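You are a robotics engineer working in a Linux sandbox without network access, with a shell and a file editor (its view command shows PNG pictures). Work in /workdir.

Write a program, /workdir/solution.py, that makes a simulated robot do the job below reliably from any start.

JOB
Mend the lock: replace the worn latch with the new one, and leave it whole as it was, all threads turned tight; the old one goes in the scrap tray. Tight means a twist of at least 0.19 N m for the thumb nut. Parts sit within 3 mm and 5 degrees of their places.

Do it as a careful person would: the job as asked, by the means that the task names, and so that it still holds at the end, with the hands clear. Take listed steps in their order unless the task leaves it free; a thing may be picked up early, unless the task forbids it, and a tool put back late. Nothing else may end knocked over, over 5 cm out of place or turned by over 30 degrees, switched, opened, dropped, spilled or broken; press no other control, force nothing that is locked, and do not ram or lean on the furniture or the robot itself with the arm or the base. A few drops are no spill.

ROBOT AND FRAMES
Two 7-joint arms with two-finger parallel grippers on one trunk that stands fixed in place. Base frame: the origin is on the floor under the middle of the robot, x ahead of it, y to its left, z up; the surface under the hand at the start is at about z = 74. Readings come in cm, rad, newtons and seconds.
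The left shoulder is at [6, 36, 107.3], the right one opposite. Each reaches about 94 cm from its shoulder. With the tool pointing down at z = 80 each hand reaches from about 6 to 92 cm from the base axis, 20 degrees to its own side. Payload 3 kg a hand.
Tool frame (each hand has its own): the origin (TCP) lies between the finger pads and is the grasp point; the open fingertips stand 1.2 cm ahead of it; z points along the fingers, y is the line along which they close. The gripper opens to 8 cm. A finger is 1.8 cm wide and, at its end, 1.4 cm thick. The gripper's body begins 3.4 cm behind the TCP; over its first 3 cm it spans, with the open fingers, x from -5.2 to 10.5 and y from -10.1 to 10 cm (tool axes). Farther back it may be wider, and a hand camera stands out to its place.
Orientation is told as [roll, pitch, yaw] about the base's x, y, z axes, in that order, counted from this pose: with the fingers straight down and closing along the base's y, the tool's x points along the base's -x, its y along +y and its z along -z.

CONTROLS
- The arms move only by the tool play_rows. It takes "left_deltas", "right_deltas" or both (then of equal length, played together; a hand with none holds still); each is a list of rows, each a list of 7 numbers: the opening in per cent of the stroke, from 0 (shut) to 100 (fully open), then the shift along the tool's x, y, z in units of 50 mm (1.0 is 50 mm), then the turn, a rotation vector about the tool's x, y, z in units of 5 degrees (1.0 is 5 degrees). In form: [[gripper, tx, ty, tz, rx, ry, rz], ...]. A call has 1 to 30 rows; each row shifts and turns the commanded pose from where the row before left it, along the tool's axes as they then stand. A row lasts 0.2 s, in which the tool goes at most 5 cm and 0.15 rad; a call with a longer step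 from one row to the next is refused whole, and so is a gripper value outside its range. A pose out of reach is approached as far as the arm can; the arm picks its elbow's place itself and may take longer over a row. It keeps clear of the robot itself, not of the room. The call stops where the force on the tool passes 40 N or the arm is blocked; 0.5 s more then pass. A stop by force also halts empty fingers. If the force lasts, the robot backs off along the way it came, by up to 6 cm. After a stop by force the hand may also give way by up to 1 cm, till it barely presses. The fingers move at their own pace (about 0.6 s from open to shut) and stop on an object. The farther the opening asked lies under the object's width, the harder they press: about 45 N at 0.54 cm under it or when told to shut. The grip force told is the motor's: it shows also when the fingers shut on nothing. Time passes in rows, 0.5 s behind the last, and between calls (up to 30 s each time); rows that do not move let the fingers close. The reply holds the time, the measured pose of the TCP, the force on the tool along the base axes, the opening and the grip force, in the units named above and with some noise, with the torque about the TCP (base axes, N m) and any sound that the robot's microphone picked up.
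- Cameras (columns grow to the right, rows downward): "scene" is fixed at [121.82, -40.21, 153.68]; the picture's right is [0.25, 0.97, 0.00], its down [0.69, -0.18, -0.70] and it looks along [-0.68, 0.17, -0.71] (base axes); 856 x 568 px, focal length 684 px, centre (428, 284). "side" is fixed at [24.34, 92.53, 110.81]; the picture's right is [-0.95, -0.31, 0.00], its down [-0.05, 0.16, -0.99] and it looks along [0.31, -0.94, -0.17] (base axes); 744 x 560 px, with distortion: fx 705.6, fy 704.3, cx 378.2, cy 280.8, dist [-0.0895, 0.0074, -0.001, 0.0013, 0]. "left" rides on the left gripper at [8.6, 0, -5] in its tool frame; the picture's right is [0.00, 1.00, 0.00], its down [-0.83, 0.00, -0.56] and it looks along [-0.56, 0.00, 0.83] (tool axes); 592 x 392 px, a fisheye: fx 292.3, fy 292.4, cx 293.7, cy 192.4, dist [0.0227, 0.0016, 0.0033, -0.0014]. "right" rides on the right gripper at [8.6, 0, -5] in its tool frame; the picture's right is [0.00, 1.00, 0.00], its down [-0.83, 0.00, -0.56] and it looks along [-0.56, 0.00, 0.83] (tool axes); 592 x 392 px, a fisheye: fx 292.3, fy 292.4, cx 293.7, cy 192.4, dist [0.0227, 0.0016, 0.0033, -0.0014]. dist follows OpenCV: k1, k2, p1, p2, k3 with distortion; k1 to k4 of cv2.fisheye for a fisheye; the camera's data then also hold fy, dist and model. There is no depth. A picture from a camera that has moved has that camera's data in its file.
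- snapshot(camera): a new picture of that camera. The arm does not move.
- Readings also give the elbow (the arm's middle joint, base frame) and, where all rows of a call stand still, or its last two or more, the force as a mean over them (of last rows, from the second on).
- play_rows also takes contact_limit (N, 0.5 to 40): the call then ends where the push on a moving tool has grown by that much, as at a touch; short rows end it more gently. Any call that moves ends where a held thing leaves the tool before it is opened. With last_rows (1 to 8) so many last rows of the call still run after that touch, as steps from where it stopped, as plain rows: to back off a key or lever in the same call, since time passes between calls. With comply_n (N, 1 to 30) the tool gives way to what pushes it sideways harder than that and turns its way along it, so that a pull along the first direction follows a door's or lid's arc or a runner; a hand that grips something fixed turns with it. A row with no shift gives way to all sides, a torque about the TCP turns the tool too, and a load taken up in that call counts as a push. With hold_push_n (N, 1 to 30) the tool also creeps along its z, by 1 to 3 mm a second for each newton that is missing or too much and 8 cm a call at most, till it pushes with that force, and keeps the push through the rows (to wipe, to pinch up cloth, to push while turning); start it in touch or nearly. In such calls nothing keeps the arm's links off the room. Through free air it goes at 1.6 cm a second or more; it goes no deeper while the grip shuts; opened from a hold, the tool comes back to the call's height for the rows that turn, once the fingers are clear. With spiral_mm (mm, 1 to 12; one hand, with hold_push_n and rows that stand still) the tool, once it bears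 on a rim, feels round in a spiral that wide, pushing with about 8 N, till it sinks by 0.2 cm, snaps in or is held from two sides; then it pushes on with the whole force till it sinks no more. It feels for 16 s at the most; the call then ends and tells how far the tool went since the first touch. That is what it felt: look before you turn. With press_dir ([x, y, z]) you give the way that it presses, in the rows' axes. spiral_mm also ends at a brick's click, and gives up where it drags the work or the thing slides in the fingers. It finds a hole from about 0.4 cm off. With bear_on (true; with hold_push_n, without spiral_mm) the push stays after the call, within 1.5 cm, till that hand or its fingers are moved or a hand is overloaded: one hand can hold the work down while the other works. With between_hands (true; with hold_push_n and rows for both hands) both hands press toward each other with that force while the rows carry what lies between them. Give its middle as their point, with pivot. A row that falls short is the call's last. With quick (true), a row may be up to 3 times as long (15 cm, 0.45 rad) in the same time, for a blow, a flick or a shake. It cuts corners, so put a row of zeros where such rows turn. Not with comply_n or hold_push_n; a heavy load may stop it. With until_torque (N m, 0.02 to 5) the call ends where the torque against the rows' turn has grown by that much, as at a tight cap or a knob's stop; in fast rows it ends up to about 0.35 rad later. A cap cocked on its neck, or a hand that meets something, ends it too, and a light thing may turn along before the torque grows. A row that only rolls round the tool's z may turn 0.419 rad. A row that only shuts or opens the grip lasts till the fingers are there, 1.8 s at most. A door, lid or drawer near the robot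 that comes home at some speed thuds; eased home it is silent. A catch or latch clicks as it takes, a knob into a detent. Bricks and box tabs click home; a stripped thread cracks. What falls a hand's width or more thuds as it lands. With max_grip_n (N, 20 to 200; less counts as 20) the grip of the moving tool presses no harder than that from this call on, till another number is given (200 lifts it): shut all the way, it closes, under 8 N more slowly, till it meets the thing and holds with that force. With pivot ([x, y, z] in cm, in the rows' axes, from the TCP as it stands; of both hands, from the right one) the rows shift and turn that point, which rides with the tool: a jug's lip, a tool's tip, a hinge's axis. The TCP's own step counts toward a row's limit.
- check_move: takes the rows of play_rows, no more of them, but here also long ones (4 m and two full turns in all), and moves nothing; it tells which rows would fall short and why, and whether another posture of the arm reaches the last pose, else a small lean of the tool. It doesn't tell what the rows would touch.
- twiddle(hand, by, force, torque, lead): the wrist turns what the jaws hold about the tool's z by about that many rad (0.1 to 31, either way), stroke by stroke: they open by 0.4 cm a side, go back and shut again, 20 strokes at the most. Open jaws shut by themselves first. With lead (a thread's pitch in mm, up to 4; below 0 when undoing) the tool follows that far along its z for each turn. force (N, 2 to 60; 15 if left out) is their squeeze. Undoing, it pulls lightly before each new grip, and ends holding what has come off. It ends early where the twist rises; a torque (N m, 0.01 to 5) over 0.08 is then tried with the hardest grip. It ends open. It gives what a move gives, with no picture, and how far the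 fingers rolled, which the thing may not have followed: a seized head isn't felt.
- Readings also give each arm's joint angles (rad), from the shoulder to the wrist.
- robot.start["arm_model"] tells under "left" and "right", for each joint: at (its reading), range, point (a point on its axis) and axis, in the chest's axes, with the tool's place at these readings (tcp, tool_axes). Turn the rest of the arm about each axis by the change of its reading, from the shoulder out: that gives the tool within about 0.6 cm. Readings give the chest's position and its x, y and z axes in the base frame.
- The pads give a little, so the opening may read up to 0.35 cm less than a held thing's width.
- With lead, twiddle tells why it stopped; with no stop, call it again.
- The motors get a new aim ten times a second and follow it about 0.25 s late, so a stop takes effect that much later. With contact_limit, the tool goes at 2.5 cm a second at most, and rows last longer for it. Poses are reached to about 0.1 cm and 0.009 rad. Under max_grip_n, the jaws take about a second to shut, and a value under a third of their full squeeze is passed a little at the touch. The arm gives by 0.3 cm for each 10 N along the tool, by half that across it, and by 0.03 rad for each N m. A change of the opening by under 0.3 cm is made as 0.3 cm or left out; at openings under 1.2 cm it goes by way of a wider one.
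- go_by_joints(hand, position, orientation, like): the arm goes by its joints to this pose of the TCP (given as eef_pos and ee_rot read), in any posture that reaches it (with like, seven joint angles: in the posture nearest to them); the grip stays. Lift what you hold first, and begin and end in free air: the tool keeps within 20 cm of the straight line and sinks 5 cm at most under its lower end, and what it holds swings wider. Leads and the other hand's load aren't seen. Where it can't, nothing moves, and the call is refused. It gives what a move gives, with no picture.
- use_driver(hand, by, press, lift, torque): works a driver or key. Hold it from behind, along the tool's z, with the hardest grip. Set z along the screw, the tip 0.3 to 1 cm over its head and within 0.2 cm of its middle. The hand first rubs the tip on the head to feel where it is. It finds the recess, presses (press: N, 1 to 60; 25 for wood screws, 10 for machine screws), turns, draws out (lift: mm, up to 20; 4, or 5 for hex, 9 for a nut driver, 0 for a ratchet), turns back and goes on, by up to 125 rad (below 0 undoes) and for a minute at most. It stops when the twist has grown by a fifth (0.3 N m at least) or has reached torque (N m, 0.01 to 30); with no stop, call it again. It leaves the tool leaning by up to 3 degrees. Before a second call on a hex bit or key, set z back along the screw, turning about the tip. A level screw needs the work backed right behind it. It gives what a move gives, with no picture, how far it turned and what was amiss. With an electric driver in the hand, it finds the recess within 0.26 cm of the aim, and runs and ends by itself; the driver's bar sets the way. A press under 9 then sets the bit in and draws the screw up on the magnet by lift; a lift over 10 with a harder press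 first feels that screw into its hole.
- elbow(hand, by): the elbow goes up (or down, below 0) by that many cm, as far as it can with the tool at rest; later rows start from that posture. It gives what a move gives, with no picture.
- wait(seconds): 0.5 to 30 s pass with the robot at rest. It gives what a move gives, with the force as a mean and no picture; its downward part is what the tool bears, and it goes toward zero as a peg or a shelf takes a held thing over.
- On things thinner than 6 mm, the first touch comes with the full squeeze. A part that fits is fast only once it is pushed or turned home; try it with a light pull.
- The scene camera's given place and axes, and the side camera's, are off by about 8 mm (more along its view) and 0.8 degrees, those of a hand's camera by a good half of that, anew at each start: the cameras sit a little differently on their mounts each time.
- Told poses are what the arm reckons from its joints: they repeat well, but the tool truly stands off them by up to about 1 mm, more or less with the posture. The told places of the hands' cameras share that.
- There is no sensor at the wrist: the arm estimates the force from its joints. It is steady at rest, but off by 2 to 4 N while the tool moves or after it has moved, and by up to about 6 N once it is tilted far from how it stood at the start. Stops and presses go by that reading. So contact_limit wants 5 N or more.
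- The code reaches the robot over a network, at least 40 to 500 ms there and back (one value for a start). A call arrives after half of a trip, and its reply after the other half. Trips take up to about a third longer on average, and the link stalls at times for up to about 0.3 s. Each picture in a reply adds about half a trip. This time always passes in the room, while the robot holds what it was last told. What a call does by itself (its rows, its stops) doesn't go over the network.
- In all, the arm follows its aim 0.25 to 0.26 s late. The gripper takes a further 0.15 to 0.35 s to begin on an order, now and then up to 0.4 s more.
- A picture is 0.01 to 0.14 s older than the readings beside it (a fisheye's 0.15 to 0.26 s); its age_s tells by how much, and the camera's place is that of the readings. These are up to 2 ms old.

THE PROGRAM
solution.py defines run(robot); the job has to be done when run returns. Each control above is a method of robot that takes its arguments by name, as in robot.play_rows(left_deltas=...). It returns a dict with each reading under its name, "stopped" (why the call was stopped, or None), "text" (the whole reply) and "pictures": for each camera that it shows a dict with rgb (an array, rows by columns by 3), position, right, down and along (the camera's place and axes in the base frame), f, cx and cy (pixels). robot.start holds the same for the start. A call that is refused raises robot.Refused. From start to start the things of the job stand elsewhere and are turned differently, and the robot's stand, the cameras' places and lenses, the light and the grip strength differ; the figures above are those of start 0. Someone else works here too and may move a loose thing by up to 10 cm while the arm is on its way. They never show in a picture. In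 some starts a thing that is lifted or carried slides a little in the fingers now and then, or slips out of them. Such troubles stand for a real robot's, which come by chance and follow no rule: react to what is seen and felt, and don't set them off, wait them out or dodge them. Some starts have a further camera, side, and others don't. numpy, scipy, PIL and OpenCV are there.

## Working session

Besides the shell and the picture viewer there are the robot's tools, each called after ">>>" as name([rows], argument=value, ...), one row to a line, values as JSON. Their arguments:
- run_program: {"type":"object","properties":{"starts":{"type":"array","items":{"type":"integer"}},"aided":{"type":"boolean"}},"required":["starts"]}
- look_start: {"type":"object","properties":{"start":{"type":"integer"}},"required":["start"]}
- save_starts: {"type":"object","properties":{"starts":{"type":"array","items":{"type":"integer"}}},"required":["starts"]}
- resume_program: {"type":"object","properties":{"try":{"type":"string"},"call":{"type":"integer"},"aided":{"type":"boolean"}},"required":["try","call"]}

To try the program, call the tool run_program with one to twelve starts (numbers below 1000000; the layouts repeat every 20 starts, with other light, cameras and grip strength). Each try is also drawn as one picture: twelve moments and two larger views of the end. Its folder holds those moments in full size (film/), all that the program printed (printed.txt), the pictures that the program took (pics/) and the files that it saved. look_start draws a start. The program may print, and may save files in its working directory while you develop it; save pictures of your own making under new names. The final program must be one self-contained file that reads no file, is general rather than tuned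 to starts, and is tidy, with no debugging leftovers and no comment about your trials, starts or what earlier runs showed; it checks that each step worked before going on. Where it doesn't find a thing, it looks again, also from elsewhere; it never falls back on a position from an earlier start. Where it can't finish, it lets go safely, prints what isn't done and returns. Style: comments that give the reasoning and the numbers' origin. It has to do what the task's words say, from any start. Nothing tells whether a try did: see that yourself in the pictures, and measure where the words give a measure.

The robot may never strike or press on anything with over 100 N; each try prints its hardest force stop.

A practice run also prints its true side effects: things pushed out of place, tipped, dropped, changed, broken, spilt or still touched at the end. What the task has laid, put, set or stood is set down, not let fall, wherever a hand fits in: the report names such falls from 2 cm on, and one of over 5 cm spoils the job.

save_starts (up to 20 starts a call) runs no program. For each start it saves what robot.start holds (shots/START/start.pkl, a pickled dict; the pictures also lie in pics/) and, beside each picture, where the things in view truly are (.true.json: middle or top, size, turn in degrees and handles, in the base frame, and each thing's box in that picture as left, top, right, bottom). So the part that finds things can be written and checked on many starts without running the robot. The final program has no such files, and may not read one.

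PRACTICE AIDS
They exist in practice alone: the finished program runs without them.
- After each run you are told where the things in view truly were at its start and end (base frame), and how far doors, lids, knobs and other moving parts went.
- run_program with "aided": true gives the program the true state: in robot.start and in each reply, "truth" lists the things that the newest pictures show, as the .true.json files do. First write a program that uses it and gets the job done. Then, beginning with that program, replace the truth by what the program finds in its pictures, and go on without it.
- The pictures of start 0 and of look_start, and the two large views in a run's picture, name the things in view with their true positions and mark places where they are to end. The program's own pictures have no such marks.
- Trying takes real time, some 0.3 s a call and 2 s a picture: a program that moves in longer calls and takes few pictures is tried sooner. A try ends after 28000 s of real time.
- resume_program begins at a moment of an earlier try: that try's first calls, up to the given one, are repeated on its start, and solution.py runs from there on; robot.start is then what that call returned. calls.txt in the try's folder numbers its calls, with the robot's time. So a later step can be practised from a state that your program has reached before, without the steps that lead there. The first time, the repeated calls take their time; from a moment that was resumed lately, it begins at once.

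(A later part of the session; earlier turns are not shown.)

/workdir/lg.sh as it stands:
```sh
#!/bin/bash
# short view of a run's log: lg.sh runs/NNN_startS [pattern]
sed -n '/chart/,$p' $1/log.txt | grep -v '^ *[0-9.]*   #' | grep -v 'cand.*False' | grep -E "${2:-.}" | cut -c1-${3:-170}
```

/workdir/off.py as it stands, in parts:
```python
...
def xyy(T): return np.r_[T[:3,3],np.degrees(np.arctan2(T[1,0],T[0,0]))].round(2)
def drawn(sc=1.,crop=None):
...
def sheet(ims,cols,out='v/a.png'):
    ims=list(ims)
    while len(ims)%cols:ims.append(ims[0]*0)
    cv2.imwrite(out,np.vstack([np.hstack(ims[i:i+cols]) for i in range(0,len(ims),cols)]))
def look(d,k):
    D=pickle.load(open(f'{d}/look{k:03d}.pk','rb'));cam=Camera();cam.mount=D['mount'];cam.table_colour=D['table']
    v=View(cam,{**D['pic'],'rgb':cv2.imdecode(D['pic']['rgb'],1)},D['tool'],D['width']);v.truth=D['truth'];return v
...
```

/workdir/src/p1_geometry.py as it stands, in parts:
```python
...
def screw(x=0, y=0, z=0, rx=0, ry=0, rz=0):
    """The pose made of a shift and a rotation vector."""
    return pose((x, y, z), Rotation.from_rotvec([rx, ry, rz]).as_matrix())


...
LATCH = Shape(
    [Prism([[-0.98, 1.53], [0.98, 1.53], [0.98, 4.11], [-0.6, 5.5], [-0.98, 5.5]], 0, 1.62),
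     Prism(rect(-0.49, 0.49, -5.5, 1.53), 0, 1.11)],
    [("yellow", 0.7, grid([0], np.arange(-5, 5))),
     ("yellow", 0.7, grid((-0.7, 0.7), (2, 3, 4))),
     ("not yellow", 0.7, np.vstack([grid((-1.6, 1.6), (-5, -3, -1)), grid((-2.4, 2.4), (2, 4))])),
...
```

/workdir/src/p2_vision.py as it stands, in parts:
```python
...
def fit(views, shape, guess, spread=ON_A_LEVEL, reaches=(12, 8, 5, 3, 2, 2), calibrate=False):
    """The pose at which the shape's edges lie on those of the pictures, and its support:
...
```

```bash
cd /workdir && ./lg.sh runs/017_start9 'TROUBLE|STEP|grip|contact|set|insert' 170 | head -50; cat sh.py; cat off.py
```

```text
  46.4 STEP take the first thumb nut off
 166.3 TROUBLE the thumb nut slipped out of the fingers
 177.1 STEP take the second thumb nut off
 293.7    grip thumb nut (47.06 -19.01 76.54 y22.8 t0.2) change [0.03 0.01 -0.09 | 0.1 -0.0 -0.0] support [0.85]
 305.2 STEP take the cover off
 332.0    grip cover (67.03 -40.52 81.14 y0.0 t0.5) change [0.06 0.01 -0.03 | 0.4 -0.2 -0.0] support [0.9]
 345.8 STEP put the worn latch in the scrap tray
 373.2    grip worn latch (66.98 9.86 80.55 y7.9 t0.7) change [0.06 0.01 -0.07 | 0.1 -0.4 -0.1] support [0.98]
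 389.8 STEP fit the new latch
 413.9    grip new latch (41.00 -6.94 76.60 y89.8 t0.7) change [0.01 0.02 -0.15 | 0.2 -0.3 0.1] support [0.87]
 446.1    grip new latch (66.24 -12.53 79.46 y0.1 t1.1) change [-0.09 0.01 -0.01 | 0.0 -1.2 0.1] support [0.91]
 454.3 insert new latch [0.0, 0.1, 0.0] height 0.039
 462.0 STEP put the cover on
 485.7    grip cover (64.11 -16.01 81.11 y0.2 t0.2) change [-0.00 0.01 -0.03 | 0.1 0.1 0.2] support [0.91]
 493.0 insert cover [0.0, 0.0, 0.0] height 0.08
 498.9 STEP screw the first thumb nut on
 515.3 TROUBLE the thumb nut slipped out of the fingers
 563.6    grip thumb nut (63.31 -12.78 80.65 y-148.8 t14.0) change [-0.09 -0.00 0.21 | 0.1 -14.3 -0.0] support [0.41, 0.58, 0.55, 0.46, 0.64]
 568.8 nut contact 0.035
 931.4    grip thumb nut (64.02 -12.33 81.09 y149.8 t19.5) change [-0.04 -0.02 -0.10 | 0.7 19.3 -0.1] support [0.38, 0.36, 0.38, 0.58, 0.53]
 936.9 nut contact 1.501
 940.1    grip thumb nut (64.33 -12.11 81.32 y146.5 t41.4) change [-0.04 0.03 -0.01 | 1.6 21.8 -0.9] support [0.46, 0.42, 0.53, 0.59, 0.48]
 945.5 nut contact 1.364
 948.7    grip thumb nut (64.23 -12.41 81.18 y149.2 t33.9) change [-0.18 0.25 0.00 | 1.4 -7.4 -1.0] support [0.47, 0.33, 0.52, 0.27, 0.41]
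 952.3 nut contact 1.353
 955.5    grip thumb nut (64.16 -12.57 81.23 y149.5 t34.3) change [-0.08 0.15 0.04 | 1.5 0.4 -1.0] support [0.59, 0.41, 0.38, 0.37, 0.44]
 960.1 nut contact 1.282
 963.3    grip thumb nut (64.10 -12.63 81.12 y149.5 t35.3) change [-0.01 0.01 0.01 | 0.5 0.4 -0.3] support [0.62, 0.48, 0.44, 0.42, 0.28]
 968.9 nut contact 1.247
 972.0    grip thumb nut (64.20 -12.46 81.31 y150.0 t34.0) change [0.03 -0.00 -0.03 | -0.1 -1.1 0.0] support [0.72]
 977.5 nut contact 1.398
 980.6    grip thumb nut (64.24 -12.62 81.22 y150.2 t33.6) change [0.03 0.00 -0.02 | 0.2 -0.4 -0.1] support [0.79]
 985.0 nut contact 1.396
 988.1    grip thumb nut (64.22 -12.59 81.21 y150.5 t33.5) change [0.03 0.00 -0.02 | 0.5 -0.3 -0.4] support [0.72]
 991.8 nut contact 1.393
 995.0    grip thumb nut (64.24 -12.54 81.32 y150.8 t33.6) change [0.04 0.01 -0.01 | 0.6 -0.1 -0.3] support [0.66, 0.46, 0.47, 0.29, 0.44]
1000.4 nut contact 1.343
1003.6    grip thumb nut (64.26 -12.51 81.26 y150.6 t33.7) change [-0.04 -0.01 0.01 | -0.2 -0.0 0.2] support [0.66, 0.45, 0.33, 0.35, 0.35]
1008.3 nut contact 1.234
1011.5    grip thumb nut (64.23 -12.61 81.20 y149.7 t34.0) change [-0.03 -0.00 0.02 | -0.5 0.4 0.4] support [0.76]
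1017.1 nut contact 1.245
1020.3    grip thumb nut (64.28 -12.61 81.21 y149.7 t33.4) change [0.02 0.01 -0.01 | -0.5 -0.1 0.3] support [0.68, 0.5, 0.47, 0.28, 0.41]
1026.0 nut contact 1.292
1029.1    grip thumb nut (64.23 -12.49 81.22 y150.0 t34.5) change [0.03 -0.02 -0.01 | 1.0 0.9 -0.5] support [0.72]
1032.8 nut contact 1.352
1034.3 TROUBLE the thumb nut does not take the thread
1038.2    grip thumb nut (43.92 -10.24 76.47 y152.8 t0.8) change [-0.13 0.12 0.06 | -0.5 -0.3 0.3] support [0.52, 0.28, 0.36, 0.46, 0.39]
1079.0 TROUBLE the thumb nut slipped out of the fingers
1093.5 TROUBLE the thumb nut is no longer where it was
1122.0    grip thumb nut (63.34 -12.83 80.82 y-149.0 t16.7) change [0.03 0.00 0.06 | 0.0 -17.0 -0.0] support [0.52, 0.54, 0.4, 0.49, 0.58]
from off import *
import glob
ims=[]
for a in sys.argv[2:]:
    d,ks=a.split(':');d=glob.glob('runs/'+d.replace('/','*_start'))[0]
    for k in ks.split(','): ims.append(shown(look(d,int(k)),d[5:]+' '+k))
sheet(ims,int(sys.argv[1]))
import pickle,time,sys
exec(open('/workdir/src/p1_geometry.py').read()+open('/workdir/src/p2_vision.py').read())
np.set_printoptions(precision=3,suppress=True,linewidth=200)
def load(f,cam):
    d=pickle.load(open(f,'rb'));side=list(d['pictures'])[0];st=d['state']
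    v=View(cam,d['pictures'][side],pose(st[side+'_eef_pos'],Rotation.from_euler('xyz',st[side+'_ee_rot']).as_matrix()@DOWN),st[side+'_grip_width']);v.truth=d.get('truth');return v
def xyy(T): return np.r_[T[:3,3],np.degrees(np.arctan2(T[1,0],T[0,0]))].round(2)
def drawn(sc=1.,crop=None):
    views,matches,Ts,ok,_=fit.last;k=0;out=[]
    for v,m,T in zip(views,matches,Ts):
        im=cv2.resize((np.sqrt(v.picture['rgb'][:,:,::-1]/255)*255).astype(np.uint8),None,fx=sc,fy=sc,interpolation=cv2.INTER_CUBIC)
        uv=v.project(put(T,m[0]))
        for q in uv:
            cv2.circle(im,tuple((((q+.5)*sc-.5)*16).astype(int).tolist()),14,(0,255,0) if ok[k] else (0,0,255),-1,cv2.LINE_AA,4);k+=1
        if crop:im=cv2.getRectSubPix(im,crop,tuple((uv.mean(0)*sc).tolist()))
        out.append(im)
    return out
def sheet(ims,cols,out='v/a.png'):
    ims=list(ims)
    while len(ims)%cols:ims.append(ims[0]*0)
    cv2.imwrite(out,np.vstack([np.hstack(ims[i:i+cols]) for i in range(0,len(ims),cols)]))
def look(d,k):
    D=pickle.load(open(f'{d}/look{k:03d}.pk','rb'));cam=Camera();cam.mount=D['mount'];cam.table_colour=D['table']
    v=View(cam,{**D['pic'],'rgb':cv2.imdecode(D['pic']['rgb'],1)},D['tool'],D['width']);v.truth=D['truth'];return v
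def shown(v,t=''):
    im=(np.sqrt(v.picture['rgb'][:,:,::-1]/255)*255).astype(np.uint8).copy();cv2.putText(im,str(t),(5,20),0,.6,(0,255,0),2);return im
def classes(v):
    c=v.colours;return np.uint8(np.dstack([c['table']*.4+c['pale'],c['yellow']+c['pale'],c['yellow']+c['red']+c['pale']]).clip(0,1)*255)
```

```bash
cd /workdir && python3 sh.py 2 017/5:9,10,11 && ls runs/017_start5 | head -30; grep LOOK runs/017_start5/log.txt | tail -3 | cut -c1-250
```

```text
calls.txt
chart.png
film
film.png
log.txt
look000.pk
look001.pk
look002.pk
look003.pk
look004.pk
look005.pk
look006.pk
look007.pk
look008.pk
look009.pk
look010.pk
look011.pk
pics
printed.txt
solution.py
  48.2   #22 LOOK 9 new l[45.6, -11.2, 74.8] y-19.0 t0 lock [64.0, -16.0, 79.0] y0.0 t0 thumb[63.6, -12.6, 79.2] y0.0 t0 thumb[60.2, -22.0, 79.2] y0.0 t0 worn [66.2, -12.8, 77.0] y0.0 t0 scrap[73.0, 3.9, 75.5] y82.0 t0 cover[67.0, -40.5, 74.6] y0.0 t
 160.6   #93 LOOK 10 new l[45.6, -11.2, 74.8] y-19.0 t0 lock [64.0, -16.0, 79.0] y0.0 t0 thumb[50.0, -19.0, 76.2] y-33.0 t0 thumb[60.2, -22.0, 79.2] y0.0 t0 worn [66.2, -12.8, 77.0] y0.0 t0 cover[67.0, -40.5, 74.6] y0.0 t0 scrap[73.0, 3.9, 75.5] y82.
 167.9   #99 LOOK 11 new l[45.6, -11.2, 74.8] y-19.0 t0 lock [64.0, -16.0, 79.0] y0.0 t0 thumb[50.0, -19.0, 76.2] y-27.0 t0 thumb[60.2, -22.0, 79.2] y0.0 t0 worn [66.2, -12.8, 77.0] y0.0 t0 cover[67.0, -40.5, 74.6] y0.0 t0 scrap[73.0, 3.9, 75.5] y82.
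```

View /workdir/v/a.png

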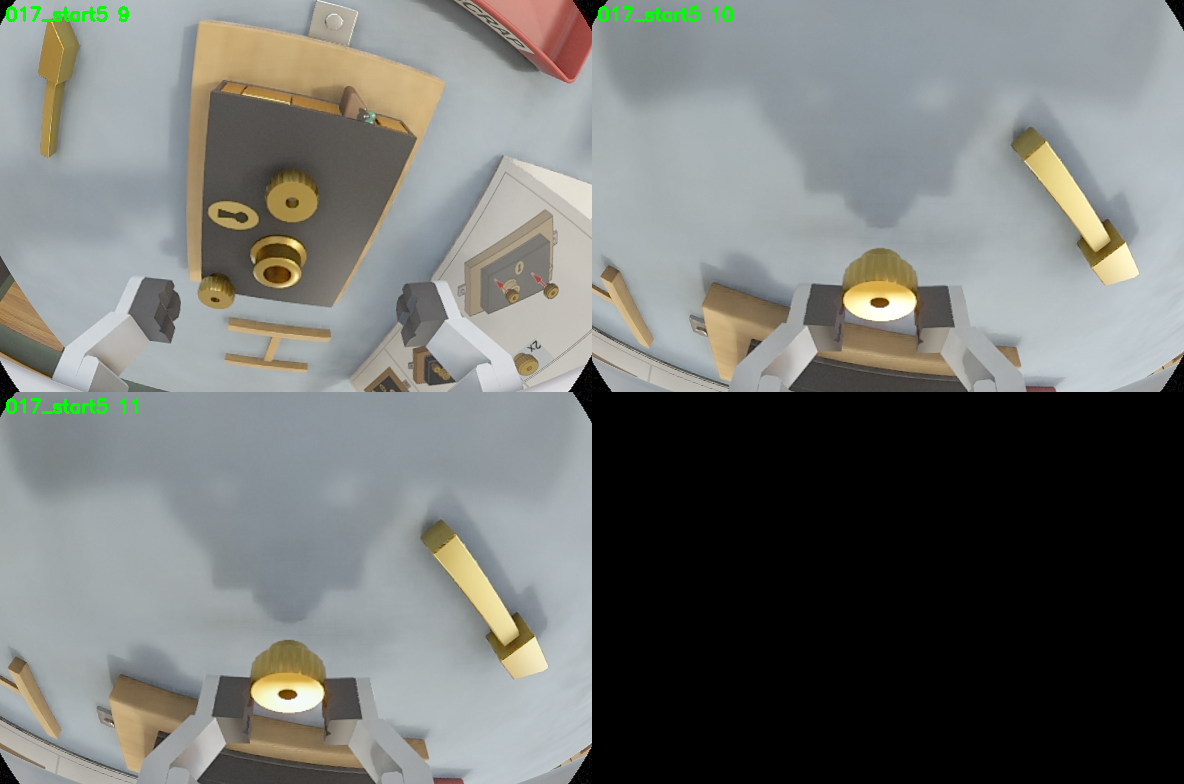

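```bash
cd /workdir && grep -E "LOOK|TROUBLE|contact" runs/017_start9/log.txt | grep -v "#.* r " | sed -E 's/(new l|worn |cover|scrap|lock )\[[^]]*\] y[-0-9.]+ t[0-9a-zA-Z]+//g' | cut -c1-150 | awk '$1>150 && ($1<200 || $1>490)' | head -70
```

```text
 166.3 TROUBLE the thumb nut slipped out of the fingers
 174.6   #97 LOOK 10   thumb[53.0, -14.8, 74.9] y-59.0 t180 thumb[60.2, -22.0, 79.2] y0.0 t0   
 177.1   #99 LOOK 11   thumb[53.0, -14.8, 74.9] y-59.0 t180 thumb[60.2, -22.0, 79.2] y0.0 t0   
 181.9   #101 LOOK 12   thumb[53.0, -14.8, 74.9] y-59.0 t180 thumb[60.2, -22.0, 79.2] y0.0 t0   
 498.9   #297 LOOK 36   thumb[53.0, -14.8, 74.9] y-59.0 t180 thumb[47.1, -19.0, 74.9] y-24.0 t0   
 501.7   #299 LOOK 37   thumb[53.0, -14.8, 74.9] y-59.0 t180 thumb[47.1, -19.0, 74.9] y-24.0 t0   
 505.1   #302 LOOK 38   thumb[53.0, -14.8, 74.9] y-59.0 t180 thumb[47.1, -19.0, 74.9] y-24.0 t0   
 515.3 TROUBLE the thumb nut slipped out of the fingers
 522.5   #313 LOOK 39   thumb[53.1, -14.9, 74.9] y-59.0 t180 thumb[47.1, -19.0, 74.9] y-24.0 t0   
 525.2   #315 LOOK 40   thumb[53.1, -14.9, 74.9] y-59.0 t180 thumb[47.1, -19.0, 74.9] y-24.0 t0   
 528.1   #317 LOOK 41   thumb[53.1, -14.9, 74.9] y-59.0 t180 thumb[47.1, -19.0, 74.9] y-24.0 t0   
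 531.0   #319 LOOK 42   thumb[53.1, -14.9, 74.9] y-59.0 t180 thumb[47.1, -19.0, 74.9] y-24.0 t0   
 535.0   #321 LOOK 43   thumb[53.1, -14.9, 74.9] y-59.0 t180 thumb[47.1, -19.0, 74.9] y-24.0 t0 
 538.7   #323 LOOK 44   thumb[53.1, -14.9, 74.9] y-59.0 t180 thumb[47.1, -19.0, 74.9] y-24.0 t0   
 542.2   #326 LOOK 45   thumb[53.1, -14.9, 74.9] y-59.0 t180 thumb[47.1, -19.0, 74.9] y-24.0 t0   
 563.6   #339 LOOK 46   thumb[63.2, -12.8, 81.6] y152.0 t180 thumb[47.1, -19.0, 74.9] y-24.0 t0   
 568.8 nut contact 0.035
 902.1   #522 LOOK 47   thumb[63.6, -12.7, 79.2] y158.0 t180 thumb[47.1, -19.0, 74.9] y-24.0 t0   
 904.5   #524 LOOK 48   thumb[63.6, -12.7, 79.2] y158.0 t180 thumb[47.1, -19.0, 74.9] y-24.0 t0   
 907.1   #526 LOOK 49   thumb[63.6, -12.7, 79.2] y158.0 t180 thumb[47.1, -19.0, 74.9] y-24.0 t0   
 909.9   #528 LOOK 50   thumb[63.6, -12.7, 79.2] y158.0 t180 thumb[47.1, -19.0, 74.9] y-24.0 t0   
 913.5   #531 LOOK 51   thumb[63.6, -12.7, 79.2] y158.0 t180 thumb[47.1, -19.0, 74.9] y-24.0 t0   
 931.4   #541 LOOK 52   thumb[63.1, -12.9, 81.8] y-51.0 t180 thumb[47.1, -19.0, 74.9] y-24.0 t0   
 936.9 nut contact 1.501
 940.1   #549 LOOK 53   thumb[63.1, -12.9, 81.8] y-50.0 t176 thumb[47.1, -19.0, 74.9] y-24.0 t0   
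 945.5 nut contact 1.364
 948.7   #557 LOOK 54   thumb[63.1, -12.9, 81.8] y-44.0 t159 thumb[47.1, -19.0, 74.9] y-24.0 t0   
 952.3 nut contact 1.353
 955.5   #563 LOOK 55   thumb[63.0, -12.9, 81.8] y-44.0 t159 thumb[47.1, -19.0, 74.9] y-24.0 t0   
 960.1 nut contact 1.282
 963.3   #570 LOOK 56   thumb[63.0, -13.0, 81.7] y-44.0 t158 thumb[47.1, -19.0, 74.9] y-24.0 t0   
 968.9 nut contact 1.247
 972.0   #578 LOOK 57   thumb[63.0, -12.9, 81.9] y-44.0 t158 thumb[47.1, -19.0, 74.9] y-24.0 t0   
 977.5 nut contact 1.398
 980.6   #586 LOOK 58   thumb[63.0, -13.0, 81.8] y-44.0 t159 thumb[47.1, -19.0, 74.9] y-24.0 t0   
 985.0 nut contact 1.396
 988.1   #593 LOOK 59   thumb[63.0, -13.0, 81.8] y-44.0 t159 thumb[47.1, -19.0, 74.9] y-24.0 t0   
 991.8 nut contact 1.393
 995.0   #599 LOOK 60   thumb[63.0, -13.0, 81.9] y-44.0 t158 thumb[47.1, -19.0, 74.9] y-24.0 t0   
1000.4 nut contact 1.343
1003.6   #607 LOOK 61   thumb[63.0, -12.9, 81.8] y-44.0 t158 thumb[47.1, -19.0, 74.9] y-24.0 t0   
1008.3 nut contact 1.234
1011.5   #614 LOOK 62   thumb[63.0, -13.0, 81.8] y-44.0 t158 thumb[47.1, -19.0, 74.9] y-24.0 t0   
1017.1 nut contact 1.245
1020.3   #622 LOOK 63   thumb[63.1, -13.0, 81.8] y-44.0 t159 thumb[47.1, -19.0, 74.9] y-24.0 t0   
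1026.0 nut contact 1.292
1029.1   #630 LOOK 64   thumb[63.0, -12.9, 81.8] y-44.0 t159 thumb[47.1, -19.0, 74.9] y-24.0 t0   
1032.8 nut contact 1.352
1034.3 TROUBLE the thumb nut does not take the thread
1038.2   #637 LOOK 65   thumb[43.1, -10.1, 77.6] y-44.0 t166 thumb[47.1, -19.0, 74.9] y-24.0 t0   
1053.9   #645 LOOK 66   thumb[42.8, -10.7, 74.9] y-46.0 t180 thumb[47.1, -19.0, 74.9] y-24.0 t0   
1056.7   #647 LOOK 67   thumb[42.8, -10.7, 74.9] y-46.0 t180 thumb[47.1, -19.0, 74.9] y-24.0 t0  
1059.7   #649 LOOK 68   thumb[42.8, -10.7, 74.9] y-46.0 t180 thumb[47.1, -19.0, 74.9] y-24.0 t0   
1063.3   #652 LOOK 69   thumb[42.8, -10.7, 74.9] y-46.0 t180 thumb[47.1, -19.0, 74.9] y-24.0 t0   
1079.0 TROUBLE the thumb nut slipped out of the fingers
1087.8   #665 LOOK 70   thumb[54.2, -11.5, 74.9] y76.0 t180 thumb[47.1, -19.0, 74.9] y-24.0 t0   
1090.1   #667 LOOK 71   thumb[54.2, -11.5, 74.9] y76.0 t180 thumb[47.1, -19.0, 74.9] y-24.0 t0   
1093.5   #670 LOOK 72   thumb[54.2, -11.5, 74.9] y76.0 t180 thumb[47.1, -19.0, 74.9] y-24.0 t0   
1093.5 TROUBLE the thumb nut is no longer where it was
1098.6   #675 LOOK 73   thumb[54.2, -11.5, 74.9] y76.0 t180 thumb[47.1, -19.0, 74.9] y-24.0 t0   
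1102.3   #678 LOOK 74   thumb[54.2, -11.5, 74.9] y76.0 t180 thumb[47.1, -19.0, 74.9] y-24.0 t0   
1122.0   #689 LOOK 75   thumb[63.1, -12.9, 81.7] y-74.0 t180 thumb[47.1, -19.0, 74.9] y-24.0 t0   
1125.8 nut contact 1.399
1129.0   #695 LOOK 76   thumb[63.1, -12.9, 81.7] y-73.0 t180 thumb[47.1, -19.0, 74.9] y-24.0 t0   
1134.2 nut contact 0.038
```

```bash
cd /workdir && for s in 4 9; do grep -B3 -A4 "TROUBLE.*slipped" runs/017_start$s/log.txt | grep -v cand | sed -E 's/(new l|worn |cover|scrap|lock )\[[^]]*\] y[-0-9.]+ t[0-9a-zA-Z]+//g' | cut -c1-290 | grep -E "STOP|TROUBLE|LOOK|w 2\.[45]"; done; grep -h "STOP" runs/017_start9/log.txt | grep -i "leav\|left the\|slip" | head -2; grep -i -h "thud\|heard\|sound" runs/017_start*/log.txt | cut -c1-330 | head -8
```

```text
 187.3   #99 r 1  [58.61, -7.61, 80.53] [-0.004, 0.007, -2.489] F [-0.7, 1.5, 0.1] tz 0.03 w 2.46 45.2 j 1.012 -2.655  
 188.9   #100 r 4  [58.69, -7.63, 82.02] [-0.004, 0.007, -2.49] F [-0.8, 0.9, -1.7] tz 0.04 w 2.46 45.1 j 1.037 -2.667  
 194.0   #101 r 27  [45.16, -7.06, 78.22] [-0.004, -0.002, 0.909] F [-1.2, -0.2, -0.2] tz 0.15 w 0.0 34.5 j 0.613 0.271 STOP stopped in row 23 (right hand): the held thing left the tool; the commanded pose is now the measured one 
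 194.0 TROUBLE the thumb nut slipped out of the fingers
 161.6   #90 r 1  [63.69, -12.61, 80.43] [0.002, -0.002, -2.595] F [-0.2, 0.2, 0.7] tz 0.02 w 2.54 36.1 j 0.998 -2.686  
 163.1   #91 r 4  [63.69, -12.54, 81.98] [0.002, 0.0, -2.596] F [-0.4, 0.6, 0.5] tz -0.08 w 2.54 36.1 j 1.021 -2.697  
 166.3   #92 r 28  [57.28, -14.15, 81.08] [0.0, 0.005, 2.181] F [0.4, 0.4, 0.4] tz -0.14 w 0.0 28.2 j 0.871 -1.19 STOP stopped in row 13 (right hand): the held thing left the tool; the commanded pose is now the measured one 
 166.3 TROUBLE the thumb nut slipped out of the fingers
 513.3   #307 r 1  [52.62, -14.77, 75.4] [-0.002, 0.002, 0.003] F [0.8, -0.9, -0.3] tz 0.01 w 2.51 36.3 j 0.333 0.808  
 515.3   #308 r 8 {'contact_limit': 20} [52.63, -14.76, 78.3] [-0.002, 0.0, 0.003] F [1.0, -1.1, -0.6] tz -0.02 w 0.0 28.0 j 0.387 0.766 STOP stopped in row 8 (right hand): the held thing left the tool; the commanded pose is now the measured one 
 515.3 TROUBLE the thumb nut slipped out of the fingers
1072.4   #658 r 1  [42.34, -10.6, 75.45] [0.002, 0.0, 0.007] F [0.1, -1.4, -0.7] tz 0.17 w 2.46 35.9 j 0.298 1.054  
1074.7   #659 r 8 {'contact_limit': 20} [42.36, -10.61, 78.42] [0.002, 0.0, 0.007] F [-0.3, 0.0, -1.3] tz -0.06 w 2.46 36.3 j 0.417 0.998  
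1079.0   #660 r 30  [55.88, -11.81, 80.93] [0.002, 0.004, 2.336] F [-0.2, 0.8, 0.5] tz -0.05 w 0.0 28.0 j 0.831 -1.321 STOP stopped in row 19 (right hand): the held thing left the tool; the commanded pose is now the measured one 
1079.0 TROUBLE the thumb nut slipped out of the fingers
 166.3   #92 r 28  [57.28, -14.15, 81.08] [0.0, 0.005, 2.181] F [0.4, 0.4, 0.4] tz -0.14 w 0.0 28.2 j 0.871 -1.19 STOP stopped in row 13 (right hand): the held thing left the tool; the commanded pose is now the measured one 
 515.3   #308 r 8 {'contact_limit': 20} [52.63, -14.76, 78.3] [-0.002, 0.0, 0.003] F [1.0, -1.1, -0.6] tz -0.02 w 0.0 28.0 j 0.387 0.766 STOP stopped in row 8 (right hand): the held thing left the tool; the commanded pose is now the measured one 
 173.8   #103 r 18  [45.53, -32.53, 89.41] [0.005, 0.0, 0.208] F [-0.2, 0.0, -0.4] tz 0.01 w 0.0 29.5 j 0.791 -0.276 STOP stopped in row 9 (right hand): the held thing left the tool; the commanded pose is now the measured one heard: thud
```

```bash
cd /workdir && ./lg.sh runs/017_start7 'TROUBLE|grip new|insert new|plan new' 190; grep -n "passed\|40 N\|blocked" runs/017_start10/log.txt | cut -c1-300;  grep -E "calibrated|TROUBLE" runs/017_start11/log.txt | head -5; grep -h " grip " runs/017_start*/log.txt | grep -v thumb | awk '{split($0,a,"change"); n=split(a[2],b," "); gsub(/\[/,"",b[1]); if (b[1]>0.25||b[1]<-0.25||b[3]>0.25||b[3]<-0.25||b[6]>3||b[6]<-3) print}' | cut -c1-170
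```

```text
 400.7 plan new latch (47.03 -1.11 74.00 y68.9 t0.0) cost 3.11 3.11 right 1.571 stop None
 422.2    grip new latch (66.20 -12.62 79.53 y0.2 t1.7) change [-0.00 0.03 -0.07 | 0.2 -1.4 0.3] support [0.73]
 428.4 insert new latch [0.0, 0.1, 0.0] height 1.153
 431.7    grip new latch (66.09 -12.51 79.34 y-0.2 t1.3) change [-0.19 0.02 0.05 | -0.0 1.0 0.4] support [0.77]
 436.3 insert new latch [0.06, 0.1, 0.0] height 1.148
 439.7    grip new latch (66.14 -12.78 79.41 y-0.2 t1.2) change [0.01 0.01 0.07 | 0.1 -1.1 -0.0] support [0.81]
 445.2 insert new latch [-0.06, 0.1, 0.0] height 0.916
 448.5    grip new latch (66.15 -12.66 79.43 y-0.1 t0.2) change [-0.01 0.00 -0.00 | -0.0 0.5 -0.0] support [0.74]
 456.4 insert new latch [0.0, 0.2, 0.0] height 0.923
 459.7    grip new latch (66.12 -12.77 79.40 y0.1 t0.1) change [0.00 0.00 -0.01 | -0.1 -0.2 -0.1] support [0.77]
 464.4 insert new latch [0.06, 0.2, 0.0] height 1.077
 467.8    grip new latch (66.13 -12.79 79.47 y0.2 t0.4) change [0.00 0.00 -0.01 | -0.0 0.0 -0.1] support [0.79]
 474.2 insert new latch [-0.06, 0.2, 0.0] height 0.939
 475.9 TROUBLE the new latch does not go into its place
 480.6    grip new latch (50.09 -34.14 76.60 y-0.1 t2.1) change [0.02 -0.01 -0.10 | 0.0 2.1 -0.2] support [0.72]
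 494.4 plan new latch (50.10 -34.23 74.00 y0.2 t0.0) cost 3.11 3.11 right 1.571 stop None
 514.4    grip new latch (66.03 -12.63 79.42 y-0.2 t1.0) change [0.00 0.04 -0.07 | 0.2 -1.1 0.3] support [0.76]
 521.7 insert new latch [0.0, 0.1, 0.0] height 0.111
590: 879.6   #482 r 10 {'contact_limit': 6} [55.23, -12.04, 81.35] [0.0, 0.0, 0.451] F [0.3, 0.4, -1.1] tz 0.13 w 0.61 0.0 j 0.482 0.319 STOP stopped in row 10 (right hand): the force on the tool passed its limit at 40 N (the readings are from after th stops so far: 1, the hardest at 40 N
591: 880.9   #483 r 3 {'contact_limit': 6} [55.22, -12.04, 81.35] [0.0, 0.0, 0.451] F [0.3, 0.5, -1.2] tz 0.12 w 0.0 0.0 j 0.482 0.319 STOP stopped in row 3 (right hand): the force on the tool changed by as much as was asked; the commanded pose now l stops so far: 1, the hardest at 40 N
592: 881.9   #484 r 1  [55.19, -12.1, 83.24] [0.0, 0.0, 0.451] F [0.4, 0.5, -2.0] tz 0.1 w 0.0 0.2 j 0.511 0.293  stops so far: 1, the hardest at 40 N
593: 883.5   #485 r 1  [55.18, -12.08, 83.29] [0.0, 0.0, 0.451] F [0.4, 0.4, -2.0] tz 0.08 w 7.99 0.0 j 0.511 0.291  stops so far: 1, the hardest at 40 N
595: 888.0   #486 r 19  [40.06, -50.0, 106.13] [-0.002, 0.002, 0.002] F [1.7, 0.8, -1.0] tz 0.13 w 7.99 0.0 j 0.178 -0.48  stops so far: 1, the hardest at 40 N
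  44.8 calibrated right (63.94 -6.00 73.97 y0.1 t0.1) 0.921 [-0.25, 0.065, -0.398, -0.005, 0.001, -0.003]
 397.4 calibrated left (64.02 -5.66 73.96 y-0.1 t0.0) 0.484 [-0.174, 0.288, 0.309, 0.002, -0.011, -0.005]
 397.4 TROUBLE the left camera's pictures do not fit the lock
 436.8 calibrated left (64.04 -5.66 73.96 y-0.1 t0.1) 0.472 [-0.164, 0.231, 0.278, -0.0, -0.011, -0.006]
 436.8 TROUBLE the left camera's pictures do not fit the lock
 381.9    grip worn latch (86.31 -9.63 80.26 y-176.4 t19.5) change [-0.05 0.01 -0.04 | 0.0 2.1 0.1] support [0.86]
 429.1    grip new latch (66.19 -17.34 79.71 y-0.2 t7.2) change [-0.26 -0.01 -0.09 | -0.0 -7.3 -0.0] support [0.62, 0.53, 0.76]
 437.4    grip new latch (66.19 -17.67 79.33 y0.4 t1.8) change [-0.06 -0.01 0.08 | 0.0 -1.8 -0.1] support [0.64, 0.69, 0.84]
 446.3    grip new latch (66.18 -18.26 79.21 y-0.4 t6.7) change [0.24 0.04 0.01 | 0.2 6.7 0.4] support [0.67, 0.81]
 453.5    grip new latch (66.25 -17.68 79.37 y0.2 t1.1) change [-0.03 -0.02 0.03 | -0.1 -1.3 -0.4] support [0.76]
 492.4    grip cover (64.15 -20.93 80.96 y-0.3 t0.4) change [-0.07 0.01 -0.03 | 0.3 0.0 0.1] support [0.94]
 436.2    grip worn latch (70.24 12.22 80.53 y139.5 t0.1) change [-0.01 0.01 -0.11 | 0.1 -0.2 -0.1] support [0.58, 0.58, 0.4, 0.19, 0.32]
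 486.6    grip new latch (61.12 -7.77 79.52 y-0.4 t1.3) change [-0.08 0.02 0.01 | 0.1 -1.4 0.2] support [0.93]
 496.9    grip new latch (61.19 -7.85 79.44 y0.1 t0.3) change [-0.01 0.00 -0.00 | 0.1 0.2 0.0] support [0.88]
 514.0    grip new latch (61.19 -7.82 79.46 y-0.1 t1.5) change [-0.00 -0.01 0.01 | -0.0 -1.5 -0.1] support [0.83]
 523.6    grip new latch (61.16 -7.82 79.46 y-0.2 t1.0) change [-0.01 -0.00 0.01 | -0.0 -1.2 -0.1] support [0.96]
 493.4    grip new latch (61.21 -2.81 79.25 y-0.1 t0.4) change [-0.05 0.01 0.01 | 0.0 -0.7 0.1] support [0.77]
 532.8    grip cover (59.08 -5.96 80.87 y-0.2 t0.3) change [-0.01 0.00 -0.02 | 0.2 -0.1 0.2] support [0.85]
 345.6    grip cover (66.81 -30.39 80.84 y0.2 t0.3) change [0.08 -0.00 0.27 | -0.1 0.3 -0.4] support [0.93]
 419.9    grip worn latch (72.10 14.63 80.47 y26.5 t0.3) change [-0.02 0.01 -0.10 | 0.0 -0.1 0.0] support [0.71]
 471.4    grip new latch (61.30 -7.75 79.39 y0.2 t0.2) change [-0.11 -0.01 -0.04 | -0.0 0.0 0.0] support [0.67, 0.5, 0.57, 0.54, 0.48]
 529.8    grip new latch (47.08 7.95 76.55 y90.7 t1.2) change [-0.02 -0.00 0.02 | 0.0 1.0 -0.1] support [0.89]
 571.0    grip new latch (66.15 -2.62 79.29 y0.5 t0.9) change [-0.10 0.01 0.00 | 0.0 -0.9 0.0] support [0.86]
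 513.7    grip new latch (61.25 -7.56 79.31 y-0.2 t1.1) change [-0.11 0.01 0.05 | 0.1 0.9 0.0] support [0.82]
 448.4    grip new latch (66.13 -7.70 79.34 y0.5 t1.0) change [-0.05 -0.01 0.02 | -0.1 -0.9 -0.2] support [0.84]
 483.4    grip cover (63.98 -11.00 80.80 y0.1 t0.3) change [-0.00 -0.01 -0.03 | 0.2 0.0 0.1] support [0.94]
 380.5    grip worn latch (66.76 9.54 80.48 y-2.3 t0.2) change [-0.04 0.02 -0.13 | -0.0 -0.2 0.1] support [0.9]
 422.2    grip new latch (66.20 -12.62 79.53 y0.2 t1.7) change [-0.00 0.03 -0.07 | 0.2 -1.4 0.3] support [0.73]
 431.7    grip new latch (66.09 -12.51 79.34 y-0.2 t1.3) change [-0.19 0.02 0.05 | -0.0 1.0 0.4] support [0.77]
 448.5    grip new latch (66.15 -12.66 79.43 y-0.1 t0.2) change [-0.01 0.00 -0.00 | -0.0 0.5 -0.0] support [0.74]
 481.8    grip new latch (37.98 5.03 76.50 y89.8 t1.7) change [-0.00 -0.01 0.02 | -0.1 1.7 0.4] support [0.76]
 522.1    grip new latch (61.15 -7.42 79.80 y0.2 t6.0) change [-0.32 -0.00 -0.17 | 0.0 -5.9 -0.1] support [0.67, 0.63, 0.83]
 535.3    grip new latch (61.29 -8.19 79.27 y0.4 t5.0) change [0.32 -0.00 0.10 | 0.0 5.1 -0.1] support [0.66, 0.84]
 446.1    grip new latch (66.24 -12.53 79.46 y0.1 t1.1) change [-0.09 0.01 -0.01 | 0.0 -1.2 0.1] support [0.91]
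 485.7    grip cover (64.11 -16.01 81.11 y0.2 t0.2) change [-0.00 0.01 -0.03 | 0.1 0.1 0.2] support [0.91]
```

```bash
cd /workdir && sed -n 585,590p runs/017_start10/log.txt | cut -c1-200; for s in 0 1 2 3 4 6 7 8 9 10; do echo -n "s$s: "; grep "insert new" runs/017_start$s/log.txt | awk '{printf "%s ", $NF}'; echo; done; grep -E "LOOK|insert new|grip new|lock_in" runs/017_start7/log.txt | awk '$1>415 && $1<525' | sed -E 's/(thumb|worn |cover|scrap)\[[^]]*\] y[-0-9.]+ t[0-9a-zA-Z]+//g' | cut -c1-140
```

```text
 871.2 tighten 6.152 0.527 3
 872.6   #478 r 1  [55.22, -12.04, 79.74] [0.0, 0.0, 0.437] F [0.3, 1.0, -0.1] tz 0.04 w 3.98 0.1 j 0.456 0.358  
 874.0   #479 r 3  [55.18, -12.02, 82.72] [0.0, 0.0, 0.435] F [0.2, 2.1, -1.3] tz 0.02 w 3.98 0.1 j 0.504 0.318  
 875.4   #480 r 3  [55.22, -12.04, 82.84] [0.0, 0.0, 0.452] F [-0.2, 1.7, -1.1] tz 0.03 w 3.98 0.0 j 0.508 0.3  
 877.0   #481 r 1  [55.22, -12.03, 82.84] [0.0, 0.0, 0.451] F [-0.1, 1.6, -1.1] tz 0.03 w 0.0 33.4 j 0.508 0.3  
 879.6   #482 r 10 {'contact_limit': 6} [55.23, -12.04, 81.35] [0.0, 0.0, 0.451] F [0.3, 0.4, -1.1] tz 0.13 w 0.61 0.0 j 0.482 0.319 STOP stopped in row 10 (right hand): the force on the tool passed i
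s0: 0.962 1.071 1.774 0.056 
s1: 1.07 1.728 1.731 1.798 1.734 0.071 
s2: 0.055 
s3: 0.04 
s4: 0.104 
s6: 0.077 
s7: 1.153 1.148 0.916 0.923 1.077 0.939 0.111 
s8: 1.062 0.1 
s9: 0.039 
s10: 0.069 
 422.2   #250 LOOK 28 new l[66.3, -12.8, 80.3] y0.0 t0 lock [67.1, -40.5, 76.2] y0.0 t0     
 422.2    grip new latch (66.20 -12.62 79.53 y0.2 t1.7) change [-0.00 0.03 -0.07 | 0.2 -1.4 0.3] support [0.73]
 422.2    lock_in (63.94 -15.97 74.03 y0.1 t0.0) 1.0
 428.4 insert new latch [0.0, 0.1, 0.0] height 1.153
 431.7   #258 LOOK 29 new l[66.2, -12.8, 80.2] y0.0 t2 lock [67.1, -40.5, 76.2] y0.0 t0     
 431.7    grip new latch (66.09 -12.51 79.34 y-0.2 t1.3) change [-0.19 0.02 0.05 | -0.0 1.0 0.4] support [0.77]
 431.7    lock_in (63.93 -15.97 74.04 y0.1 t0.0) 1.0
 436.3 insert new latch [0.06, 0.1, 0.0] height 1.148
 439.7   #264 LOOK 30 new l[66.2, -13.1, 80.3] y0.0 t1 lock [67.1, -40.5, 76.2] y0.0 t0     
 439.7    grip new latch (66.14 -12.78 79.41 y-0.2 t1.2) change [0.01 0.01 0.07 | 0.1 -1.1 -0.0] support [0.81]
 439.7    lock_in (63.94 -15.97 74.04 y0.0 t0.0) 1.0
 445.2 insert new latch [-0.06, 0.1, 0.0] height 0.916
 448.5   #270 LOOK 31 new l[66.2, -13.0, 80.3] y0.0 t2 lock [67.1, -40.5, 76.2] y0.0 t0     
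 448.5    grip new latch (66.15 -12.66 79.43 y-0.1 t0.2) change [-0.01 0.00 -0.00 | -0.0 0.5 -0.0] support [0.74]
 448.5    lock_in (63.94 -15.96 74.04 y0.1 t0.0) 0.993
 456.4 insert new latch [0.0, 0.2, 0.0] height 0.923
 459.7   #279 LOOK 32 new l[66.2, -13.1, 80.2] y0.0 t2 lock [67.1, -40.5, 76.2] y0.0 t0     
 459.7    grip new latch (66.12 -12.77 79.40 y0.1 t0.1) change [0.00 0.00 -0.01 | -0.1 -0.2 -0.1] support [0.77]
 459.7    lock_in (63.94 -15.97 74.04 y0.1 t0.0) 1.0
 464.4 insert new latch [0.06, 0.2, 0.0] height 1.077
 467.8   #285 LOOK 33 new l[66.2, -13.1, 80.3] y0.0 t2 lock [67.1, -40.5, 76.2] y0.0 t0     
 467.8    grip new latch (66.13 -12.79 79.47 y0.2 t0.4) change [0.00 0.00 -0.01 | -0.0 0.0 -0.1] support [0.79]
 467.8    lock_in (63.96 -15.97 74.03 y0.1 t0.0) 1.0
 474.2 insert new latch [-0.06, 0.2, 0.0] height 0.939
 480.6   #294 LOOK 34 new l[50.1, -34.4, 77.4] y0.0 t3 lock [67.1, -40.5, 76.2] y0.0 t0    
 480.6    grip new latch (50.09 -34.14 76.60 y-0.1 t2.1) change [0.02 -0.01 -0.10 | 0.0 2.1 -0.2] support [0.72]
 494.4   #303 LOOK 35 new l[50.0, -34.3, 74.8] y0.0 t0 lock [67.1, -40.5, 76.2] y0.0 t0    
 499.3   #306 LOOK 36 new l[50.0, -34.3, 74.8] y0.0 t0 lock [67.1, -40.5, 76.2] y0.0 t0    
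 514.4   #315 LOOK 37 new l[66.1, -12.8, 80.2] y0.0 t0 lock [67.1, -40.5, 76.2] y0.0 t0     
 514.4    grip new latch (66.03 -12.63 79.42 y-0.2 t1.0) change [0.00 0.04 -0.07 | 0.2 -1.1 0.3] support [0.76]
 514.4    lock_in (63.95 -15.95 74.03 y0.1 t0.0) 1.0
 521.7 insert new latch [0.0, 0.1, 0.0] height 0.111
```

```bash
cd /workdir && cat > t7.py <<'E'
from off import *
ims=[]
for d,k,g in (('runs/017_start7',28,(66.2,-12.62,79.53)),('runs/017_start7',30,(66.14,-12.78,79.41))):
    v=look(d,k);T,s=fit([v],LATCH,screw(*g),(0.06,0.4,0.4,0.15,0.02,0.02),(8,5,3,2,2));print(xyy(T),s,[t for t in v.truth if 'new' in t['name']])
    ims+=drawn(2.2,(900,700))
sheet(ims,2)
E
python3 t7.py
```

```text
[ 66.19 -12.47  79.48  -0.12] 0.7916666666666666 [{'name': 'new latch', 'centre': [66.3, -12.8, 80.3], 'size': [11.0, 2.0, 1.7], 'yaw': -90.0, 'tilt': 0, 'foot_top_z': [79.4, 81.1]}]
[ 66.14 -12.75  79.41  -0.19] 0.851063829787234 [{'name': 'new latch', 'centre': [66.2, -13.1, 80.3], 'size': [11.0, 2.0, 1.7], 'yaw': -90.0, 'tilt': 1, 'foot_top_z': [79.3, 81.2]}]
```

View /workdir/v/a.png

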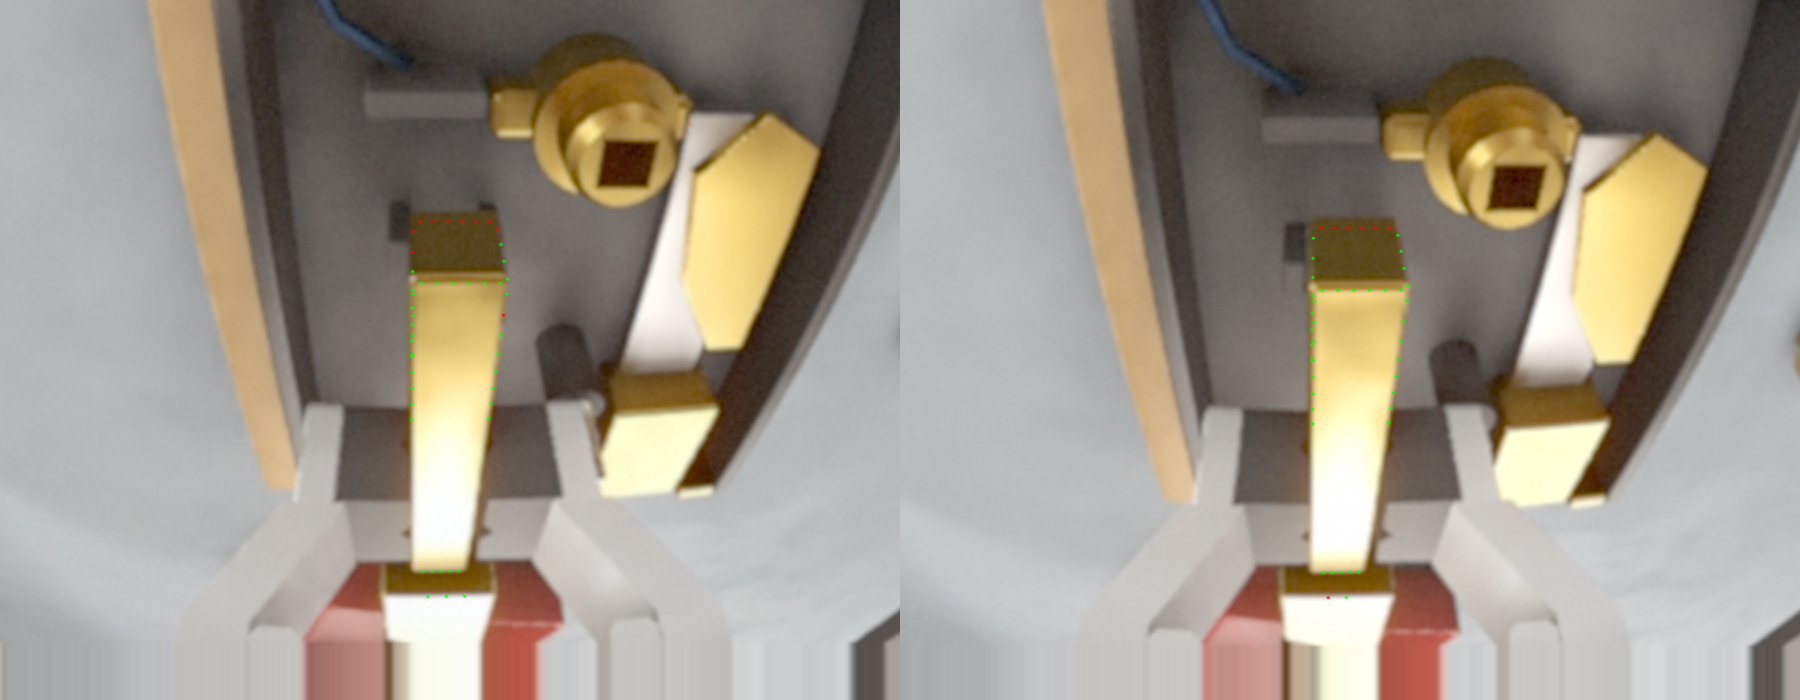

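```bash
cd /workdir && cat x_torque.py build.py ed.py; grep -n "calibrated\|#24[5-9] \|#25[0-7] " runs/017_start7/log.txt | cut -c1-200; sed -n 246,258p runs/017_start7/calls.txt | cut -c1-120
```

```text
def run(robot):
    J=Job(robot);J.look_over();h=J.right
    def yaw(k):
        T=[t for t in robot.snapshot(camera='right')['truth'] if 'nut' in t['name']]
        return min(T,key=lambda t:norm(np.array(t['centre'][:2])-J.bench.nuts[k].pose[:2,3]))['yaw']
    for k in (0,1):
        seat=J.bench.nuts[k].pose;over=h.at_wrist(seat[:3,3]+(0,0,1.45),-.6)
        J.travel(raised(over,5));h.jaws(4);h.settle(raised(over,2.5));h.feel(over);o=[]
        if k:
            J.grip_nut(seat,0,.6);J.roll(-1.2,h.pose[:3,3],.1);o.append('undo %d'%yaw(k))
        for tq in (.3,.3,.3,.36,.36,.42,.42,.42,.42,.5,5,5):
            J.grip_nut(seat,0,-.6);t0=h.latest['right_ft_torque'][2]
            s=J.roll(.8,h.pose[:3,3],.04,until_torque=tq)
            o.append('%s:%.2f/%d/%.2f'%(tq,h.wrist(h.pose)+.6,yaw(k),h.latest['right_ft_torque'][2]-t0))
            if 'crack' in h.latest['text']:o.append('CRACK')
        print('F',h.latest['right_gripper_force'],*o)
        h.jaws(4);h.move(raised(h.pose,5))
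import sys,re
final=len(sys.argv)>1 and sys.argv[1]=='final'
P=['p0_doc','p1_geometry','p2_vision','p3_hand','p4_bench','p5_handling','p6_job']
s=''.join(open(f'/workdir/src/{p}.py').read() for p in P)
if final: s=''.join(l for l in s.splitlines(True) if not l.rstrip().endswith('#DBG'))
else: s+='\n'+open('/workdir/src/dbg.py').read()+(open(sys.argv[1]).read() if len(sys.argv)>1 else '')
compile(s,'solution.py','exec');open('/workdir/solution.py','w').write(s);print(len(s.splitlines()),'lines')
g,v,h,b,w,j=['/workdir/src/'+n+'.py' for n in ('p1_geometry','p2_vision','p3_hand','p4_bench','p5_handling','p6_job')]
def sub(f,a,b):
    s=open(f).read();assert s.count(a)==1,(f,a,s.count(a));open(f,'w').write(s.replace(a,b))
def between(f,a,z,new):
    s=open(f).read();assert s.count(a)==1,(f,a,s.count(a));i=s.index(a);k=s.index(z,i+1) if z else len(s);open(f,'w').write(s[:i]+new+s[k:])
43:  44.7 calibrated right (63.96 -15.96 74.03 y0.1 t0.0) 0.833 [-0.475, 0.256, 0.679, -0.007, 0.0, -0.002]
297: 414.5   #245 r 1  [48.31, -1.83, 75.38] [0.002, -0.002, 2.758] F [0.1, 0.4, 2.5] tz 0.05 w 2.61 0.1 j 0.841 -1.37  
298: 415.4   #246 r 1  [48.48, -1.87, 75.49] [0.002, -0.002, 2.749] F [0.3, -0.3, 1.2] tz -0.01 w 2.61 0.0 j 0.841 -1.367  
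299: 416.6   #247 r 1  [48.56, -1.79, 75.48] [0.002, -0.002, 2.75] F [-0.3, -1.1, 1.7] tz 0.06 w 0.95 48.2 j 0.841 -1.37  
300: 418.9   #248 r 8 {'contact_limit': 20} [48.44, -1.82, 78.45] [0.002, 0.0, 2.749] F [0.7, -0.9, 0.0] tz -0.15 w 0.95 48.0 j 0.901 -1.398  
301: 422.2   #249 r 13  [66.23, -14.38, 80.89] [0.0, -0.007, 1.573] F [0.3, -0.3, -0.7] tz 0.12 w 0.95 48.5 j 0.721 -0.784  
302: 422.2   #250 LOOK 28 new l[66.3, -12.8, 80.3] y0.0 t0 lock [67.1, -40.5, 76.2] y0.0 t0 thumb[50.0, -10.0, 74.9] y-24.0 t0 thumb[47.1, -22.1, 74.9] y-34.0 t0 worn [67.0, 9.4, 75.2] y-2.0 t0 scrap[
305: 423.4   #251 r 1  [66.22, -14.44, 79.84] [0.002, 0.019, 1.564] F [0.2, -0.3, 1.0] tz 0.05 w 0.95 48.0 j 0.693 -0.759  
306: 424.2   #252 r 1  [66.14, -14.3, 79.88] [0.009, 0.027, 1.572] F [0.0, -0.7, 1.7] tz 0.0 w 0.95 48.1 j 0.714 -0.756  
307: 425.1   #253 r 1  [66.22, -14.39, 79.82] [0.002, 0.023, 1.572] F [0.9, -0.5, 0.9] tz 0.03 w 0.95 48.3 j 0.712 -0.754  
308: 427.1   #254 r 13 {'contact_limit': 6} [66.18, -14.45, 78.83] [0.009, 0.017, 1.573] F [-1.0, -2.5, 1.2] tz 0.02 w 0.95 48.4 j 0.702 -0.757 STOP stopped in row 7 (right hand): the force on the too
309: 428.4   #255 r 8 {'contact_limit': 6} [66.18, -14.47, 78.79] [0.009, 0.017, 1.573] F [-1.2, -1.9, 1.4] tz 0.0 w 0.95 48.0 j 0.7 -0.757 STOP stopped in row 3 (right hand): the force on the tool ch
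311: 430.1   #256 r 5  [66.22, -14.52, 80.79] [0.009, 0.017, 1.573] F [-0.9, -0.4, -1.1] tz -0.14 w 0.95 48.1 j 0.724 -0.771  
312: 431.7   #257 r 5  [66.14, -14.39, 80.85] [0.003, 0.026, 1.573] F [1.1, -1.0, -0.7] tz -0.02 w 0.95 47.1 j 0.717 -0.763  
246 415.4 s play_rows
247 416.6 s play_rows
248 418.9 s play_rows
249 422.2 s play_rows
250 422.3 s snapshot
251 423.4 s play_rows
252 424.2 s play_rows
253 425.1 s play_rows
254 427.1 s play_rows
255 428.4 s play_rows
256 430.1 s play_rows
257 431.7 s play_rows
258 431.9 s snapshot
```

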